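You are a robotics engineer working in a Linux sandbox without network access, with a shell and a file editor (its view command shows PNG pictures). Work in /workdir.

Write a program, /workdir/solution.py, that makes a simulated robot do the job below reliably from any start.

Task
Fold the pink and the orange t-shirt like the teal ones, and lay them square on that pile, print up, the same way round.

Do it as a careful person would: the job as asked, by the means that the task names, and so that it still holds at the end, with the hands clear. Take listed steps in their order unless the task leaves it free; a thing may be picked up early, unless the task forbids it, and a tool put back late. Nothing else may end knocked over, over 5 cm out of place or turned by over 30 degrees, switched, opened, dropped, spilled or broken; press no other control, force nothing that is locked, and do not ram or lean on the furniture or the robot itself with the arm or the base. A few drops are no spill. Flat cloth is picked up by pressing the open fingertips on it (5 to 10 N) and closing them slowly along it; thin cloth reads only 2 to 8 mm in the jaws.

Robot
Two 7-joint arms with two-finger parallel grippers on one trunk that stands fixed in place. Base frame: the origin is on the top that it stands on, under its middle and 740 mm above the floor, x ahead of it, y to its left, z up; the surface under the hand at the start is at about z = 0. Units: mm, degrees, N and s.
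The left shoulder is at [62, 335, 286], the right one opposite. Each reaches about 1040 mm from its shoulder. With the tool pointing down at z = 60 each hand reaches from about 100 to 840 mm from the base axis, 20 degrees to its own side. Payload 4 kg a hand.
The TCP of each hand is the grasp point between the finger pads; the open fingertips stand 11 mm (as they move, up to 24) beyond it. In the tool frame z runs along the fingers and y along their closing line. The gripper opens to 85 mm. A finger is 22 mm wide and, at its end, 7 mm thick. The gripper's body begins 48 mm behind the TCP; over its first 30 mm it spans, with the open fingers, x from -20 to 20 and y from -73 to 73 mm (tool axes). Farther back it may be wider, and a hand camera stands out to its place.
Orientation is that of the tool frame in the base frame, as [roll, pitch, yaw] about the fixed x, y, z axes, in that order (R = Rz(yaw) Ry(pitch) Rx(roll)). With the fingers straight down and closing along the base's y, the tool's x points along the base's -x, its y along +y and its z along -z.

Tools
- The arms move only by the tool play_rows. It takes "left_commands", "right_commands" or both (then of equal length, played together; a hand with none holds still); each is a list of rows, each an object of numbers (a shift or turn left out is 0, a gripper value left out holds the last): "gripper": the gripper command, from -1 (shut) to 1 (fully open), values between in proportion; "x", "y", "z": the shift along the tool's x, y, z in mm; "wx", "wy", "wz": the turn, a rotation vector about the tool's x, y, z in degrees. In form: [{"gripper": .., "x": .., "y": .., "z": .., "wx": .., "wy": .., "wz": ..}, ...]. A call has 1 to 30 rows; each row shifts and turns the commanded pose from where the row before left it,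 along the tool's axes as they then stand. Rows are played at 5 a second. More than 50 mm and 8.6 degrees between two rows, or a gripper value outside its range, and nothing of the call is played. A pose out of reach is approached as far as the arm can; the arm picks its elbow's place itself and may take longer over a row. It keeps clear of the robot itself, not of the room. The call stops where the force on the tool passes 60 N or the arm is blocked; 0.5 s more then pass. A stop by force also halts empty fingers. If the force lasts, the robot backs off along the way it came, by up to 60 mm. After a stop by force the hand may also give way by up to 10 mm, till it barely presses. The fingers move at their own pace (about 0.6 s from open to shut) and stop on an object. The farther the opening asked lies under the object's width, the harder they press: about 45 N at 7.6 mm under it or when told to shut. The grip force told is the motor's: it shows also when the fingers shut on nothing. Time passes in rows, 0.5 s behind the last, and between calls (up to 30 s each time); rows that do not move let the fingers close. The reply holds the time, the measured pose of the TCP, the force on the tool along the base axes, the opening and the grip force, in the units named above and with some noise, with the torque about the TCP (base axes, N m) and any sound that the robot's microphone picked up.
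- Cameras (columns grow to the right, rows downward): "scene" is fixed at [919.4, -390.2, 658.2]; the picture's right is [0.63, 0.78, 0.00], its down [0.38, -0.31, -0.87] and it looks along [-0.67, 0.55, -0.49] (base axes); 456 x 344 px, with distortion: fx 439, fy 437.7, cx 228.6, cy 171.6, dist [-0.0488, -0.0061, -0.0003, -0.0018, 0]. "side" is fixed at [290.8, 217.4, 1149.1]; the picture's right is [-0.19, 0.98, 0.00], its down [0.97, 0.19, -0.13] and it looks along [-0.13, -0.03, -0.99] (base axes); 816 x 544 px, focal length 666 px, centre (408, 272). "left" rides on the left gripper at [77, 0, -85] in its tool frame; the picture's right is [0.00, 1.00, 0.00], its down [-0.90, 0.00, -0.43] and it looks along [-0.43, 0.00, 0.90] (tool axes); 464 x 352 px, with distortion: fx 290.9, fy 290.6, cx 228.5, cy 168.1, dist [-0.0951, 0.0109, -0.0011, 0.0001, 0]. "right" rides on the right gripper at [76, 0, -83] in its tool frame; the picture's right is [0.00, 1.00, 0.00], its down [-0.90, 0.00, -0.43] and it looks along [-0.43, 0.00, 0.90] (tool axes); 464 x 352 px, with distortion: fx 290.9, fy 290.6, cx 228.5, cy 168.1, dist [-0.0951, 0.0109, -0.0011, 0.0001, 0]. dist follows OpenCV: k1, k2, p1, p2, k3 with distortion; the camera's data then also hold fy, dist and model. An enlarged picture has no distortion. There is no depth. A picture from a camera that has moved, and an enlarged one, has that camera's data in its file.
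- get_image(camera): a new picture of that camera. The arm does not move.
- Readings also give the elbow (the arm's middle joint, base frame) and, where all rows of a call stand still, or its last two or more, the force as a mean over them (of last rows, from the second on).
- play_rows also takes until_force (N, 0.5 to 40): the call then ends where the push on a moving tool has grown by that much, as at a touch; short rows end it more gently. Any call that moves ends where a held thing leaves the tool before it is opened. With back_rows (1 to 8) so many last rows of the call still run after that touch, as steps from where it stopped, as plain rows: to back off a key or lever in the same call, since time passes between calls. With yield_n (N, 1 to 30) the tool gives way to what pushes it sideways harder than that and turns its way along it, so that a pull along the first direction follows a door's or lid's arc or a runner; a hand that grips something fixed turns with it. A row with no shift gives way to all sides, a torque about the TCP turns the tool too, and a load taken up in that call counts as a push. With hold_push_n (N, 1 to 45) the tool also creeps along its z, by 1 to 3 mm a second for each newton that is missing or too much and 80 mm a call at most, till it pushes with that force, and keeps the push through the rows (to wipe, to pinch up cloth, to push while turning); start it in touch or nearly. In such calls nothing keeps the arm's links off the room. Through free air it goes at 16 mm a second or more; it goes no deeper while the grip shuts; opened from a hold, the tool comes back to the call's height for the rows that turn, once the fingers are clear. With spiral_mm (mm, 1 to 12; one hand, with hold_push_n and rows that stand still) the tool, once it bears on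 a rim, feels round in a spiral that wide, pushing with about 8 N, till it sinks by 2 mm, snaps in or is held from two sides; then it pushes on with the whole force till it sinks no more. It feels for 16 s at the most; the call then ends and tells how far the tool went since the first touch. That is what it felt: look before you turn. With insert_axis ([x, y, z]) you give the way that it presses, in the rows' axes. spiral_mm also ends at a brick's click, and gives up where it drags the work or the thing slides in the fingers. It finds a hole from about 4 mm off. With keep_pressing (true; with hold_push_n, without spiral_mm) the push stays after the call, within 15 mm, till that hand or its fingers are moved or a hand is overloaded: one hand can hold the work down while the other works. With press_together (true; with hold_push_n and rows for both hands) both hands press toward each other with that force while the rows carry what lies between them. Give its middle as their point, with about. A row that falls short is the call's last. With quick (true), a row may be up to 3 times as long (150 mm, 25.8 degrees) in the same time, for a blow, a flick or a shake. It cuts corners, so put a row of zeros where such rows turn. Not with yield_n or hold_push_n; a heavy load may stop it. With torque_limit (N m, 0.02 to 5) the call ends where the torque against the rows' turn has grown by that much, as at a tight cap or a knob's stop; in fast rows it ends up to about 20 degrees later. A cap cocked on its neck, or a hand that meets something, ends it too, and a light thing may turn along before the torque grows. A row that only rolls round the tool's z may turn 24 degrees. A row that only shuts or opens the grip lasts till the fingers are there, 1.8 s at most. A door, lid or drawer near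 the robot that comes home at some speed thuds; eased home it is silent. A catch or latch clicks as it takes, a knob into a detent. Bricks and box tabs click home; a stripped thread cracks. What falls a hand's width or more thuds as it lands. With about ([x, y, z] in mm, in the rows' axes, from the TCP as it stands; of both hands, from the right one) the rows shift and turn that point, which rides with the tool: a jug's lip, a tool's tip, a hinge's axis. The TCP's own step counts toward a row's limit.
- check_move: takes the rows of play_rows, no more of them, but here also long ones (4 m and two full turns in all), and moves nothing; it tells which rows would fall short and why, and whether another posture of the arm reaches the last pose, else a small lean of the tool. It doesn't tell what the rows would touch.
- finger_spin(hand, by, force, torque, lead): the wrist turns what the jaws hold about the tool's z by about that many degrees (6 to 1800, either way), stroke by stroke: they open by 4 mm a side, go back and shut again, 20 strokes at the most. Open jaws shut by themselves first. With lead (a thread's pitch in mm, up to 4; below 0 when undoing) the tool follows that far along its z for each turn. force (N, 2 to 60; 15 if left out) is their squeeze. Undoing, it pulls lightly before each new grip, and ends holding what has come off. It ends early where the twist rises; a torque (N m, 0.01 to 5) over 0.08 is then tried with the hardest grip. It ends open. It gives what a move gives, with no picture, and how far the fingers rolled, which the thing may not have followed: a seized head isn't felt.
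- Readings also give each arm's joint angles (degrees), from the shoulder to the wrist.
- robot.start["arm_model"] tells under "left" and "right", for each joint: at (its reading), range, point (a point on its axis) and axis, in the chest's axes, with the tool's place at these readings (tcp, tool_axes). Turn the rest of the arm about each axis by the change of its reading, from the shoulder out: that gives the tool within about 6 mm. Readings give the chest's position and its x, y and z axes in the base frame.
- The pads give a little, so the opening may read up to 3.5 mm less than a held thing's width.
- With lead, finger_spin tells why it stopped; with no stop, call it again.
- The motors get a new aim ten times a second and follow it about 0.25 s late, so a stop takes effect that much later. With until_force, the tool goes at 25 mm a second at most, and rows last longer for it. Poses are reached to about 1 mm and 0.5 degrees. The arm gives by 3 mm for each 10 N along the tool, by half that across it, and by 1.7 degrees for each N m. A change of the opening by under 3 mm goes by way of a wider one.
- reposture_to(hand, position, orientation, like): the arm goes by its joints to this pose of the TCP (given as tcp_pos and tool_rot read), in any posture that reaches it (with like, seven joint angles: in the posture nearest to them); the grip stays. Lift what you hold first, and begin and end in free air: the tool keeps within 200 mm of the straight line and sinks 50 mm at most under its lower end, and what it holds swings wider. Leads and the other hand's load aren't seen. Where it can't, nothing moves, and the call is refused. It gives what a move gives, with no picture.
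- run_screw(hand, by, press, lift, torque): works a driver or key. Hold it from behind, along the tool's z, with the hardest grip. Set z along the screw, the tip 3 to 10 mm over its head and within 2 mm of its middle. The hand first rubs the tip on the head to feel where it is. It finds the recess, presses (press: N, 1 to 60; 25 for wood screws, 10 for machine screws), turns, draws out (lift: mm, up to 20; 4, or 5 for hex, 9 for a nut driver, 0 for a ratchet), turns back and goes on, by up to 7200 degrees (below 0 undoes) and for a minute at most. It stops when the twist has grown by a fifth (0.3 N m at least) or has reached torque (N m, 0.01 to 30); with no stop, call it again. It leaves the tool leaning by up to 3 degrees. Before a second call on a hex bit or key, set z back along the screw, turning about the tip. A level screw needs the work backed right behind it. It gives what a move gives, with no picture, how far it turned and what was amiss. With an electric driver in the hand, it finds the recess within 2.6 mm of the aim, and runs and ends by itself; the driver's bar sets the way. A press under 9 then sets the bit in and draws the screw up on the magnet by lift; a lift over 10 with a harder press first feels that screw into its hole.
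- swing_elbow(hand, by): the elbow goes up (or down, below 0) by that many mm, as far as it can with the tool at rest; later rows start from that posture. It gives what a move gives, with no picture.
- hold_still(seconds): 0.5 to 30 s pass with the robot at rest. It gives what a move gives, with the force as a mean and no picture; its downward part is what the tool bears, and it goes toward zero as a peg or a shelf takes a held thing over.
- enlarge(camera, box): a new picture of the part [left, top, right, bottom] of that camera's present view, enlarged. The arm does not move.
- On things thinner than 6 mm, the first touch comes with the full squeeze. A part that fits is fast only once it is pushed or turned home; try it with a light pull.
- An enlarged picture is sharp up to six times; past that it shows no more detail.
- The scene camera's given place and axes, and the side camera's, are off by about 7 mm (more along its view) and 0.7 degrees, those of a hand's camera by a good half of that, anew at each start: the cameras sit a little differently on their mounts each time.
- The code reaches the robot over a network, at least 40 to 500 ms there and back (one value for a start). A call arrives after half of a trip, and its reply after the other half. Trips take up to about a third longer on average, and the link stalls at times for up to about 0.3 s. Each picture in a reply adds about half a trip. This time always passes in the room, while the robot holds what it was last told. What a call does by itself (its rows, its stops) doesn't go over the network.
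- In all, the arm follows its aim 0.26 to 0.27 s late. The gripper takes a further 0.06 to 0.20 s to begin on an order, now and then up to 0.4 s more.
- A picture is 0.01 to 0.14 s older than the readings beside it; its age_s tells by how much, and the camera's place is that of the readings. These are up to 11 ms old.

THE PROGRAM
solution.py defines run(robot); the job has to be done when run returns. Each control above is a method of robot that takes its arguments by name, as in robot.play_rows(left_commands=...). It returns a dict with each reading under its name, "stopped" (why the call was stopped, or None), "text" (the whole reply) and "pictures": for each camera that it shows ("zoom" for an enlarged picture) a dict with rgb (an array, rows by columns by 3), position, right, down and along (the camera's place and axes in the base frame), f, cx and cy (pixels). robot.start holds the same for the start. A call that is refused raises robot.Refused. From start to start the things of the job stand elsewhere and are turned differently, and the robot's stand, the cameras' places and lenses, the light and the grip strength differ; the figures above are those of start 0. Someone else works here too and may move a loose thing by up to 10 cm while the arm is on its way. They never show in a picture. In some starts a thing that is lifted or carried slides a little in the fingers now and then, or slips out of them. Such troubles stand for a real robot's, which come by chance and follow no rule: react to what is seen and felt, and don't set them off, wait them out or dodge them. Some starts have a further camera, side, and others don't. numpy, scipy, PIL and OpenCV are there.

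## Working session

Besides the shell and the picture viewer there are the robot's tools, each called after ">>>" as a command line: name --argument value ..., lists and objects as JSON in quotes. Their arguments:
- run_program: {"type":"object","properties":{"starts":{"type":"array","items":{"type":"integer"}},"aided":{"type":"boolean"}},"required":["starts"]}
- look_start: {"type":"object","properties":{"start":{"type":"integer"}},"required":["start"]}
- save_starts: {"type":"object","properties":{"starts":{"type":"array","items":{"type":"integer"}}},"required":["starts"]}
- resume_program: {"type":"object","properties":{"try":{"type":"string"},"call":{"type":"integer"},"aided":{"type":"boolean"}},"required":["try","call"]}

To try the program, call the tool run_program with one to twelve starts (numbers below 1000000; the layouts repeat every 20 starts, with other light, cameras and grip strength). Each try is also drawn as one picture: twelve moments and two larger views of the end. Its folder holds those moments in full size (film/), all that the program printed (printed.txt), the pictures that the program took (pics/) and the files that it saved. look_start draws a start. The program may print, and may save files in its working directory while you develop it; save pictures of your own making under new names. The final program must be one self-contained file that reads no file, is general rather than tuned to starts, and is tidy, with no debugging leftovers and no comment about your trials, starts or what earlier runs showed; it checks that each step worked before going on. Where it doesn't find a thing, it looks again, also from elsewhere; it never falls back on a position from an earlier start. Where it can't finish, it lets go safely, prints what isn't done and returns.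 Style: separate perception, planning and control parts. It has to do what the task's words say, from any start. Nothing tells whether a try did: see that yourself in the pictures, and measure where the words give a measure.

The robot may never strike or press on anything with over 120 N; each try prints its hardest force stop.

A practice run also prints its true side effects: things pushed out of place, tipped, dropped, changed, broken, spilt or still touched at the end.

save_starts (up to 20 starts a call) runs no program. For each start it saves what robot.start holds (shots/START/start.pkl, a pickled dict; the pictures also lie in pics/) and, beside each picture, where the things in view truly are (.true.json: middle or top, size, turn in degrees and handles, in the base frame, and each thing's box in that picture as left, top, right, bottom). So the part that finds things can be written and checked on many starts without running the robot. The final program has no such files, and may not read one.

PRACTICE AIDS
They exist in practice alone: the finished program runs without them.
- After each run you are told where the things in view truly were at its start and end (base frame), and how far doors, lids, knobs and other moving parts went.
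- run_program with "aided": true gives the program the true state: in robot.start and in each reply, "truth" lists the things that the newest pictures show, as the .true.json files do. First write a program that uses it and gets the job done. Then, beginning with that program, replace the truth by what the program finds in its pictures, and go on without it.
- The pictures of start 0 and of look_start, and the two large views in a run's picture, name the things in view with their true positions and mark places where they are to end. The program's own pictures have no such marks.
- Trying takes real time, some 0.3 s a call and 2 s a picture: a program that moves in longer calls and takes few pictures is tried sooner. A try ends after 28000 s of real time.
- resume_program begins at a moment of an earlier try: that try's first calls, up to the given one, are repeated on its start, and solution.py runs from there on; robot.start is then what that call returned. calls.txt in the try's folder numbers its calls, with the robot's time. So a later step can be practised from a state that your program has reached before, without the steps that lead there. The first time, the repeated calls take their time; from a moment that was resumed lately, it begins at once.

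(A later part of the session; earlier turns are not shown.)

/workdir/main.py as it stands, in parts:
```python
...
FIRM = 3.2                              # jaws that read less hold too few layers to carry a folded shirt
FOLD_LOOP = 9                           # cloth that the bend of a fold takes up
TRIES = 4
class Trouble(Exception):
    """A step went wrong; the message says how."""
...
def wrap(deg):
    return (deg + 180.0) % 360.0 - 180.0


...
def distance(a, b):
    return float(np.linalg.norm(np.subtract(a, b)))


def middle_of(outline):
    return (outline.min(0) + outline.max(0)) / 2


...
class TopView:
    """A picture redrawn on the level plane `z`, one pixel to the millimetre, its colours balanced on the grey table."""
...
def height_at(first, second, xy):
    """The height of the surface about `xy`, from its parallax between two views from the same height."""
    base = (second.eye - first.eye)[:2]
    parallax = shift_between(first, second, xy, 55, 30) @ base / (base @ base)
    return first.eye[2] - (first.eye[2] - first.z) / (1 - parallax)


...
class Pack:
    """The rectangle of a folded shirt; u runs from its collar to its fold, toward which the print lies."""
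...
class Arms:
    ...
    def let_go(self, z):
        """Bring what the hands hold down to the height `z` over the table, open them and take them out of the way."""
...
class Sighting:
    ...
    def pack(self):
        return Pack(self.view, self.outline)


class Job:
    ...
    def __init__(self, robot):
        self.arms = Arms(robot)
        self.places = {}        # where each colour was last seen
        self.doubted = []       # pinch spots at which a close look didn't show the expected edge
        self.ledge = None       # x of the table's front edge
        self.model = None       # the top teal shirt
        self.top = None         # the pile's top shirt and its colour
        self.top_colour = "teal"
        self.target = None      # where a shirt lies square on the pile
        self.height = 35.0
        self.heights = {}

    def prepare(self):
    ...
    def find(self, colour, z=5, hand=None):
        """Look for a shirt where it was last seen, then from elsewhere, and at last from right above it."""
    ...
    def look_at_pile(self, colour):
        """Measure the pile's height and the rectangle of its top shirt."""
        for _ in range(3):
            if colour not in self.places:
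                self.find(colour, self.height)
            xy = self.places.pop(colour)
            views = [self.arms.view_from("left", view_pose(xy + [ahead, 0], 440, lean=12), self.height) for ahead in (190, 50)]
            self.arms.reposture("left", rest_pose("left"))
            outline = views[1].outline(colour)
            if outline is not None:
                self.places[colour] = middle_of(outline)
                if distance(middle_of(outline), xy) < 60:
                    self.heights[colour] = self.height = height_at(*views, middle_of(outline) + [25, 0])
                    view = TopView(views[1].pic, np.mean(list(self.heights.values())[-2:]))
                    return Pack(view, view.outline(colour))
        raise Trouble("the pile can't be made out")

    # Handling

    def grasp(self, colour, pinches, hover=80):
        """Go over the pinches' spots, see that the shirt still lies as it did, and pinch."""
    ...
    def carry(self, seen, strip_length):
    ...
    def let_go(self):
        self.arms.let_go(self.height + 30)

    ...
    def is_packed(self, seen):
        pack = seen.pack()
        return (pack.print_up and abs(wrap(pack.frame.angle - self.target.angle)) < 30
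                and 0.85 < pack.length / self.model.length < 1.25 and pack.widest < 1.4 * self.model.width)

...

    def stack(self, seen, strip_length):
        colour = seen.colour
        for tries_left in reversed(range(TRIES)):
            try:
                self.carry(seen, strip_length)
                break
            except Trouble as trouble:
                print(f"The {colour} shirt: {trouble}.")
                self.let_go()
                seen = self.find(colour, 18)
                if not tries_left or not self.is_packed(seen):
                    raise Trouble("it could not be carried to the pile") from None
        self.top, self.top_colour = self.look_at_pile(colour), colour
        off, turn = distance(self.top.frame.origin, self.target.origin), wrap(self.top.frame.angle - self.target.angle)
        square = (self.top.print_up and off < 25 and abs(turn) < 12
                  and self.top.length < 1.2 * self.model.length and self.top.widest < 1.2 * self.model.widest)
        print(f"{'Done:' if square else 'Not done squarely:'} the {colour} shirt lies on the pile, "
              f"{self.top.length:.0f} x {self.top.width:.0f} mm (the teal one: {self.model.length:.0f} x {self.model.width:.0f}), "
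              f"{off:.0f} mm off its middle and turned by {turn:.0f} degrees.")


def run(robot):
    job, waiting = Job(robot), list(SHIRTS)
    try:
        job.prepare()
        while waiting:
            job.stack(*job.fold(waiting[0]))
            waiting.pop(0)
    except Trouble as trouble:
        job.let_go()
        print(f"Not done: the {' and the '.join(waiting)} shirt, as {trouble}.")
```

View /workdir/v/m.png

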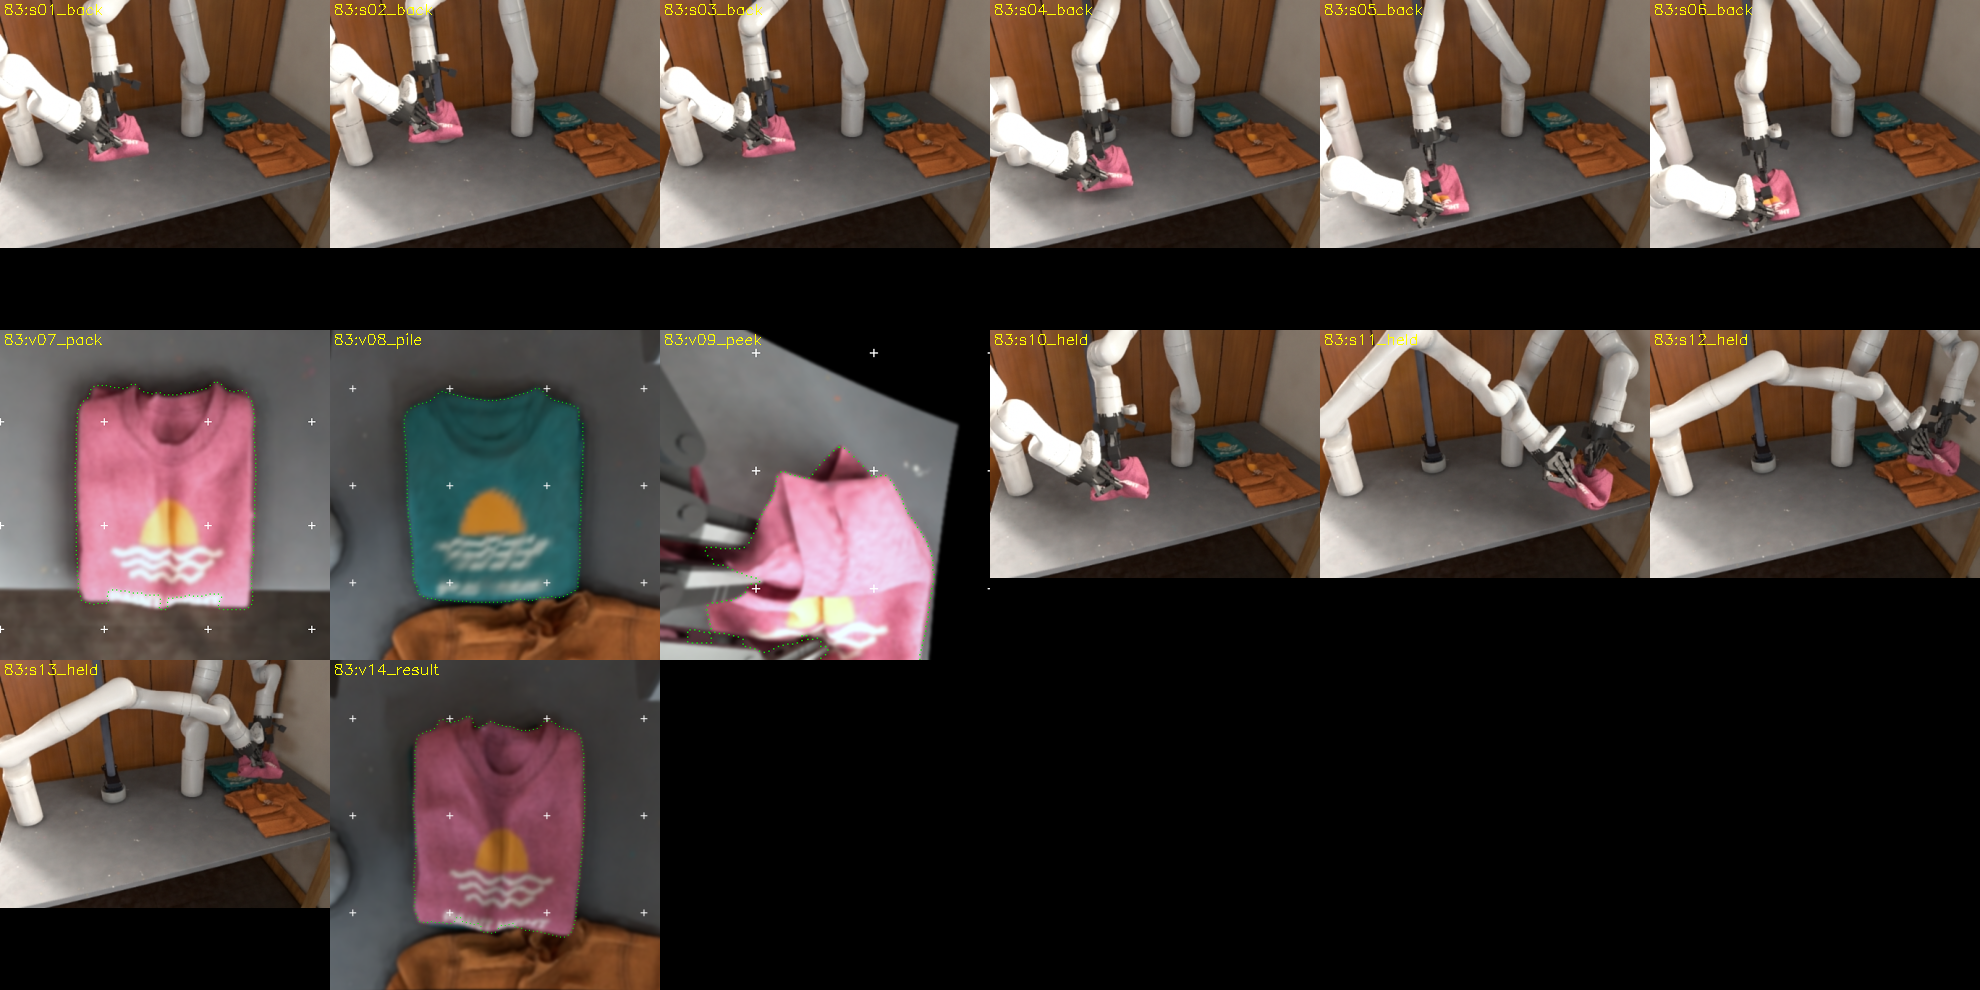

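```bash
cd /workdir && python3 - <<'EOF'
s=open('main.py').read()
def rep(a,b):
    global s
    assert s.count(a)==1,(s.count(a),a)
    s=s.replace(a,b)
rep('''        self.height = 35.0
        self.heights = {}
''','''        self.height = SHIRT_THICKNESS       # of the pile; a guess until it is measured
        self.heights = {}                   # its height with each colour on top
''')
rep('''FOLD_LOOP = 9 ''','''SHIRT_THICKNESS = 32.0                  # roughly, when folded
FOLD_LOOP = 9 ''')
rep('''        self.places = {}        # where each colour was last seen
        self.doubted = []       # pinch spots at which a close look didn't show the expected edge
        self.ledge = None       # x of the table's front edge
        self.model = None       # the top teal shirt
        self.top = None         # the pile's top shirt and its colour
        self.top_colour = "teal"
        self.target = None      # where a shirt lies square on the pile
''','''        self.places = {}                    # where each colour was last seen
        self.doubted = []                   # pinch spots at which a close look didn't show the expected edge
        self.ledge = None                   # x of the table's front edge
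        self.model = None                   # the top teal shirt
        self.top = None                     # the pile's top shirt
        self.top_colour = "teal"
        self.target = None                  # where a shirt lies square on the pile
''')
rep('''            outline = views[1].outline(colour)
            if outline is not None:
                self.places[colour] = middle_of(outline)
                if distance(middle_of(outline), xy) < 60:
                    self.heights[colour] = self.height = height_at(*views, middle_of(outline) + [25, 0])
                    view = TopView(views[1].pic, np.mean(list(self.heights.values())[-2:]))
                    return Pack(view, view.outline(colour))
''','''            outline = views[1].outline(colour)
            if outline is None:
                continue
            self.places[colour] = middle_of(outline)
            if distance(middle_of(outline), xy) < 60:
                self.heights[colour] = self.height = height_at(*views, middle_of(outline) + [25, 0])
                # The top shirt's rim lies halfway between its crown and the shirt under it.
                view = TopView(views[1].pic, np.mean(list(self.heights.values())[-2:]))
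                outline = view.outline(colour)
                if outline is not None:
                    return Pack(view, outline)
''')
i=s.index('    def stack('); j=s.index('def run(')
s=s[:i]+'''    def stack(self, seen, strip_length):
        colour = seen.colour
        for tries_left in reversed(range(TRIES)):
            try:
                self.carry(seen, strip_length)
                break
            except Trouble as trouble:
                print(f"The {colour} shirt: {trouble}.")
                self.let_go()
                seen = self.find(colour, 18)
                if distance(self.places[colour], self.target.origin) < self.model.length:
                    break
                if not tries_left or not self.is_packed(seen):
                    raise Trouble("it could not be carried to the pile") from None
        self.height += SHIRT_THICKNESS
        self.top, self.top_colour = self.look_at_pile(colour), colour
        self.report(colour, self.top)

    def report(self, colour, pack):
        model = self.model
        off, turn = distance(pack.frame.origin, self.target.origin), wrap(pack.frame.angle - self.target.angle)
        square = (pack.print_up and off < 25 and abs(turn) < 12
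                  and abs(pack.length / model.length - 1) < 0.15 and abs(pack.widest / model.widest - 1) < 0.15)
        print(f"{'Done:' if square else 'Not done squarely:'} the {colour} shirt lies on the pile, "
              f"{pack.length:.0f} x {pack.width:.0f} mm (the teal one: {model.length:.0f} x {model.width:.0f}), "
              f"{off:.0f} mm off its middle and turned by {turn:.0f} degrees.")


'''+s[j:]
open('main.py','w').write(s)
EOF
sed -n '1,30p' main.py; sed -n '/^class Sighting/,$p' main.py; awk 'length>140{print FILENAME": "FNR": "length}' main.py
```

```text
"""Fold the pink and the orange t-shirt like the teal ones and lay them on that pile.

Each shirt is lifted by its hem corners and drawn over the table's front edge, so that it lies flat with
its print down. Its sides are folded in, its collar half is folded over its hem half, and both hands
carry it to the pile. Lengths are in mm and angles in degrees, in the robot's base frame.
"""
import cv2
import numpy as np
from scipy.spatial.transform import Rotation

SHIRTS = ("pink", "orange")
HANDS = ("left", "right")
SIDE = {"left": 1, "right": -1}
SHOULDER = {"left": np.array([60.0, 330.0, 286.0]), "right": np.array([60.0, -330.0, 286.0])}
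UP = np.array([0.0, 0.0, 1.0])
TIP = 24.0                              # from the TCP to the shut fingertips
CAMERA = np.array([77.0, 0.0, -85.0])   # a hand's camera in its tool frame
BENCH = np.array([270.0, 0.0])          # the free table between the arms, where the shirts are folded
LOOKOUTS = ((300.0, 560.0), (270.0, -180.0), (270.0, 200.0), (270.0, -450.0))
EMPTY = 1.4                             # jaws that read less hold no cloth
FIRM = 3.2                              # jaws that read less hold too few layers to carry a folded shirt
SHIRT_THICKNESS = 32.0                  # roughly, when folded
FOLD_LOOP = 9                           # cloth that the bend of a fold takes up
TRIES = 4


class Trouble(Exception):
    """A step went wrong; the message says how."""


class Sighting:
    def __init__(self, view, colour, outline):
        self.view, self.colour, self.outline = view, colour, outline

    def pack(self):
        return Pack(self.view, self.outline)


class Job:
    """The steps of the job, each checked by a look before the next begins."""

    def __init__(self, robot):
        self.arms = Arms(robot)
        self.places = {}                    # where each colour was last seen
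        self.doubted = []                   # pinch spots at which a close look didn't show the expected edge
        self.ledge = None                   # x of the table's front edge
        self.model = None                   # the top teal shirt
        self.top = None                     # the pile's top shirt
        self.top_colour = "teal"
        self.target = None                  # where a shirt lies square on the pile
        self.height = SHIRT_THICKNESS       # of the pile; a guess until it is measured
        self.heights = {}                   # its height with each colour on top

    def prepare(self):
        self.arms.home()
        for hand, xy in zip(HANDS, LOOKOUTS):
            view = self.arms.calibrate(hand, xy)
            self.arms.reposture(hand, rest_pose(hand))
            for colour in (*SHIRTS, "teal"):
                outline = view.outline(colour)
                if outline is not None:
                    self.places.setdefault(colour, middle_of(outline))
        self.ledge = view.table_edge()
        self.model = self.top = self.look_at_pile("teal")
        self.target = self.model.frame

    # Looking

    def look_from(self, xy, z, hand=None):
        hand = hand or ("left" if xy[1] > 100 else "right")
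        self.arms.ready({h: rest_pose(h) for h in HANDS if h != hand and distance(self.arms.pose(h).pos, rest_pose(h).pos) > 20})
        return self.arms.view_from(hand, view_pose((np.clip(xy[0], 280, 330), xy[1])), z)

    def find(self, colour, z=5, hand=None):
        """Look for a shirt where it was last seen, then from elsewhere, and at last from right above it."""
        for xy in ([self.places[colour]] if colour in self.places else []) + list(LOOKOUTS):
            view = self.look_from(xy, z, hand)
            outline, hand = view.outline(colour), None
            if outline is not None and abs(middle_of(outline)[1] - xy[1]) > 90:
                view = self.look_from(middle_of(outline), z)
                outline = view.outline(colour)
            if outline is not None:
                self.places[colour] = middle_of(outline)
                return Sighting(view, colour, outline)
        raise Trouble(f"the {colour} shirt is nowhere to be seen")

    def look_at_pile(self, colour):
        """Measure the pile's height and the rectangle of its top shirt."""
        for _ in range(3):
            if colour not in self.places:
                self.find(colour, self.height)
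            xy = self.places.pop(colour)
            views = [self.arms.view_from("left", view_pose(xy + [ahead, 0], 440, lean=12), self.height) for ahead in (190, 50)]
            self.arms.reposture("left", rest_pose("left"))
            outline = views[1].outline(colour)
            if outline is None:
                continue
            self.places[colour] = middle_of(outline)
            if distance(middle_of(outline), xy) < 60:
                self.heights[colour] = self.height = height_at(*views, middle_of(outline) + [25, 0])
                # The top shirt's rim lies halfway between its crown and the shirt under it.
                view = TopView(views[1].pic, np.mean(list(self.heights.values())[-2:]))
                outline = view.outline(colour)
                if outline is not None:
                    return Pack(view, outline)
        raise Trouble("the pile can't be made out")

    # Handling

    def grasp(self, colour, pinches, hover=80):
        """Go over the pinches' spots, see that the shirt still lies as it did, and pinch."""
        self.arms.move({h: [p.pose(hover)] for h, p in pinches.items()})
        for h, p in pinches.items():
            if all(distance(p.spot, spot) > 12 for spot in self.doubted) and not p.finds_edge(self.arms.view(h, 8), colour):
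                self.doubted.append(p.spot)
                raise Trouble("it doesn't lie where it did")
        self.arms.pinch(pinches)

    def spread(self, seen):
        arms = self.arms
        pinches = hem_pinches(find_hem(seen.outline))
        arms.ready({h: p.pose(160) for h, p in pinches.items()})
        self.grasp(seen.colour, pinches)
        arms.move(hang_paths({h: arms.pose(h) for h in HANDS}), step=38)
        self.places[seen.colour] = BENCH
        arms.check_held()
        arms.move(lay_paths(self.ledge), step=38)
        arms.release()
        arms.withdraw()

    def fold_side(self, seen, own, width, height):
        """Fold in the side next to the hand `own`, so that the shirt is left `width` wide."""
        arms, shape, s = self.arms, Shape(seen.outline), SIDE[own]
        other = HANDS[own == "left"]
        pinches = side_pinches(shape, own, other)
        arms.ready({own: Pose([420, s * 210, 180], tool(0)), other: Pose([220, -s * 30, 180], tool(0))})
        self.grasp(seen.colour, pinches)
        line = s * (width - shape.width / 2)
        arms.move({h: side_path(shape, p, arms.pose(h), line, height if h == own else 12) for h, p in pinches.items()})
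        arms.release()
        arms.withdraw()

    def fold_in_half(self, seen):
        arms, strip = self.arms, Shape(seen.outline, 0.75)
        if strip.length < 1.75 * self.model.length:
            raise Trouble("it lies neither open nor neatly folded")
        pinches = shoulder_pinches(strip, self.ledge)
        arms.ready({h: Pose([420, s * 150, 180], tool(75 * s)) for h, s in SIDE.items()})
        self.grasp(seen.colour, pinches)
        way = Halving(strip, pinches)
        arms.move(way.up, step=30)
        corners = [hem_corner(arms.view(h, 5), seen.colour, way.hem, s * strip.width / 2) for h, s in SIDE.items()]
        arms.move(way.down(corners), step=30)
        arms.move({h: stroke_path(arms.pose(h), way.hem.angle + 180, 15) for h in HANDS}, step=14)
        arms.withdraw()

    def secure_hem(self, colour, pack, pinch):
        """Lift the pack's open end a little to see that the hem comes along; if not, lay it back and pinch deeper."""
        arms = self.arms
        for tries_left in reversed(range(3)):
            down = arms.pose("left")
            if arms.width("left") >= FIRM or not tries_left:
                path = peek_path(down, pinch)
                arms.move({"left": path}, step=22)
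                if not pack.hem_stayed(arms.view("left", 3), colour):
                    return
                arms.move({"left": [path[0], down]}, step=22)
            arms.move({"left": stroke_path(down, pinch.outward, upright=12)}, step=14)
            if tries_left:
                pinch.deepen(9)
                arms.pinch({"left": pinch})
        raise Trouble("the fingers don't catch its hem")

    def leave_pack(self, angle):
        self.arms.move({"left": stroke_path(self.arms.pose("left"), angle + 180, upright=12),
                        "right": stroke_path(self.arms.pose("right"), angle)}, step=14)

    def carry(self, seen, strip_length):
        arms, pack = self.arms, seen.pack()
        self.follow_pile()
        pinches = pack_pinches(pack, strip_length, self.ledge)
        arms.ready({"left": Pose([240, 50, 170], tool(75)), "right": Pose([430, -130, 170], tool(80, 25, 100))})
        self.grasp(seen.colour, pinches)
        self.secure_hem(seen.colour, pack, pinches["left"])
        way = Carry(pack, pinches, self.target, self.height)
        arms.move(way.lift, step=22)
        if hanging_area(arms.picture("scene"), seen.colour, np.mean([arms.pose(h).tip for h in HANDS], 0)) > 1500:
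            arms.move(way.back, step=18)
            self.leave_pack(0)
            raise Trouble("its hem slipped from the fingers")
        for leg in way.legs:
            arms.check_held()
            arms.move(leg, step=35)
            arms.raise_elbow("left")
        self.places[seen.colour] = self.target.origin
        arms.move(way.lower, step=14)
        self.leave_pack(self.target.angle)
        arms.move({"right": way.leave})

    def follow_pile(self):
        """Look at the pile anew, and let the target go along if it has been moved."""
        before, now = self.top, self.look_at_pile(self.top_colour)
        same_shape = now.print_up and distance((before.length, before.width), (now.length, now.width)) < 15
        if same_shape and distance(before.frame.origin, now.frame.origin) > 8:
            self.target = Frame(now.frame.point(*before.frame.local(self.target.origin)),
                                self.target.angle + now.frame.angle - before.frame.angle)
        self.top = now

    def let_go(self):
        self.arms.let_go(self.height + 30)

    # Checking

    def until(self, state, is_done, step, seen, z=5, hand=None):
        """Do a step and look, until the shirt is in that state."""
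        for _ in range(TRIES):
            if is_done(seen):
                break
            try:
                step(seen)
            except Trouble as trouble:
                print(f"The {seen.colour} shirt: {trouble}.")
                self.let_go()
            seen = self.find(seen.colour, z, hand)
        if not is_done(seen):
            raise Trouble(f"it could not be {state}")
        print(f"The {seen.colour} shirt is {state}.")
        return seen

    def is_flat(self, seen):
        shape = Shape(seen.outline)
        return (shape.length > 1.8 * self.model.length and shape.width > 1.6 * self.model.width
                and abs(shape.frame.angle) < 20 and abs(shape.frame.origin[1]) < 110)

    def is_packed(self, seen):
        pack = seen.pack()
        return (pack.print_up and abs(wrap(pack.frame.angle - self.target.angle)) < 30
                and 0.85 < pack.length / self.model.length < 1.25 and pack.widest < 1.4 * self.model.width)

    def fold(self, colour):
        """Returns the folded shirt as seen, and its length before the last fold."""
        seen = self.until("spread flat", self.is_flat, self.spread, self.find(colour))
        narrow = self.model.width
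        for hand, width, height in (("left", (Shape(seen.outline).width + narrow) / 2, 14), ("right", narrow, 24)):
            seen = self.until(f"folded in at the {hand}", lambda now: Shape(now.outline).widest < width + 35,
                              lambda now: self.fold_side(now, hand, width, height), seen, z=8)
        length = Shape(seen.outline, 0.75).length
        return self.until("folded in half", self.is_packed, self.fold_in_half, seen, z=18, hand="left"), length

    def stack(self, seen, strip_length):
        colour = seen.colour
        for tries_left in reversed(range(TRIES)):
            try:
                self.carry(seen, strip_length)
                break
            except Trouble as trouble:
                print(f"The {colour} shirt: {trouble}.")
                self.let_go()
                seen = self.find(colour, 18)
                if distance(self.places[colour], self.target.origin) < self.model.length:
                    break
                if not tries_left or not self.is_packed(seen):
                    raise Trouble("it could not be carried to the pile") from None
        self.height += SHIRT_THICKNESS
        self.top, self.top_colour = self.look_at_pile(colour), colour
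        self.report(colour, self.top)

    def report(self, colour, pack):
        model = self.model
        off, turn = distance(pack.frame.origin, self.target.origin), wrap(pack.frame.angle - self.target.angle)
        square = (pack.print_up and off < 25 and abs(turn) < 12
                  and abs(pack.length / model.length - 1) < 0.15 and abs(pack.widest / model.widest - 1) < 0.15)
        print(f"{'Done:' if square else 'Not done squarely:'} the {colour} shirt lies on the pile, "
              f"{pack.length:.0f} x {pack.width:.0f} mm (the teal one: {model.length:.0f} x {model.width:.0f}), "
              f"{off:.0f} mm off its middle and turned by {turn:.0f} degrees.")


def run(robot):
    job, waiting = Job(robot), list(SHIRTS)
    try:
        job.prepare()
        while waiting:
            job.stack(*job.fold(waiting[0]))
            waiting.pop(0)
    except Trouble as trouble:
        job.let_go()
        print(f"Not done: the {' and the '.join(waiting)} shirt, as {trouble}.")
main.py: 587: 141
```

```bash
cd /workdir && python3 - <<'EOF'
import ast,re,builtins
src=open('main.py').read(); t=ast.parse(src)
defs=[n.name for n in ast.walk(t) if isinstance(n,(ast.FunctionDef,ast.ClassDef))]+[x.id for n in t.body if isinstance(n,ast.Assign) for x in n.targets]
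print('unused',[d for d in defs if len(re.findall(r'\b'+d+r'\b',src))<2])
import symtable
top=symtable.symtable(src,'m','exec'); g={s.get_name() for s in top.get_symbols()}
def walk(s):
    for y in s.get_symbols():
        if y.is_global() and y.get_name() not in g and not hasattr(builtins,y.get_name()): print('undefined',y.get_name(),s.get_name())
    for c in s.get_children(): walk(c)
walk(top)
attrs=set(re.findall(r'self\.(\w+)',src)); print('attr once',[a for a in attrs if len(re.findall(r'\b'+a+r'\b',src))<2])
EOF
```

```text
unused ['run']
attr once []
```

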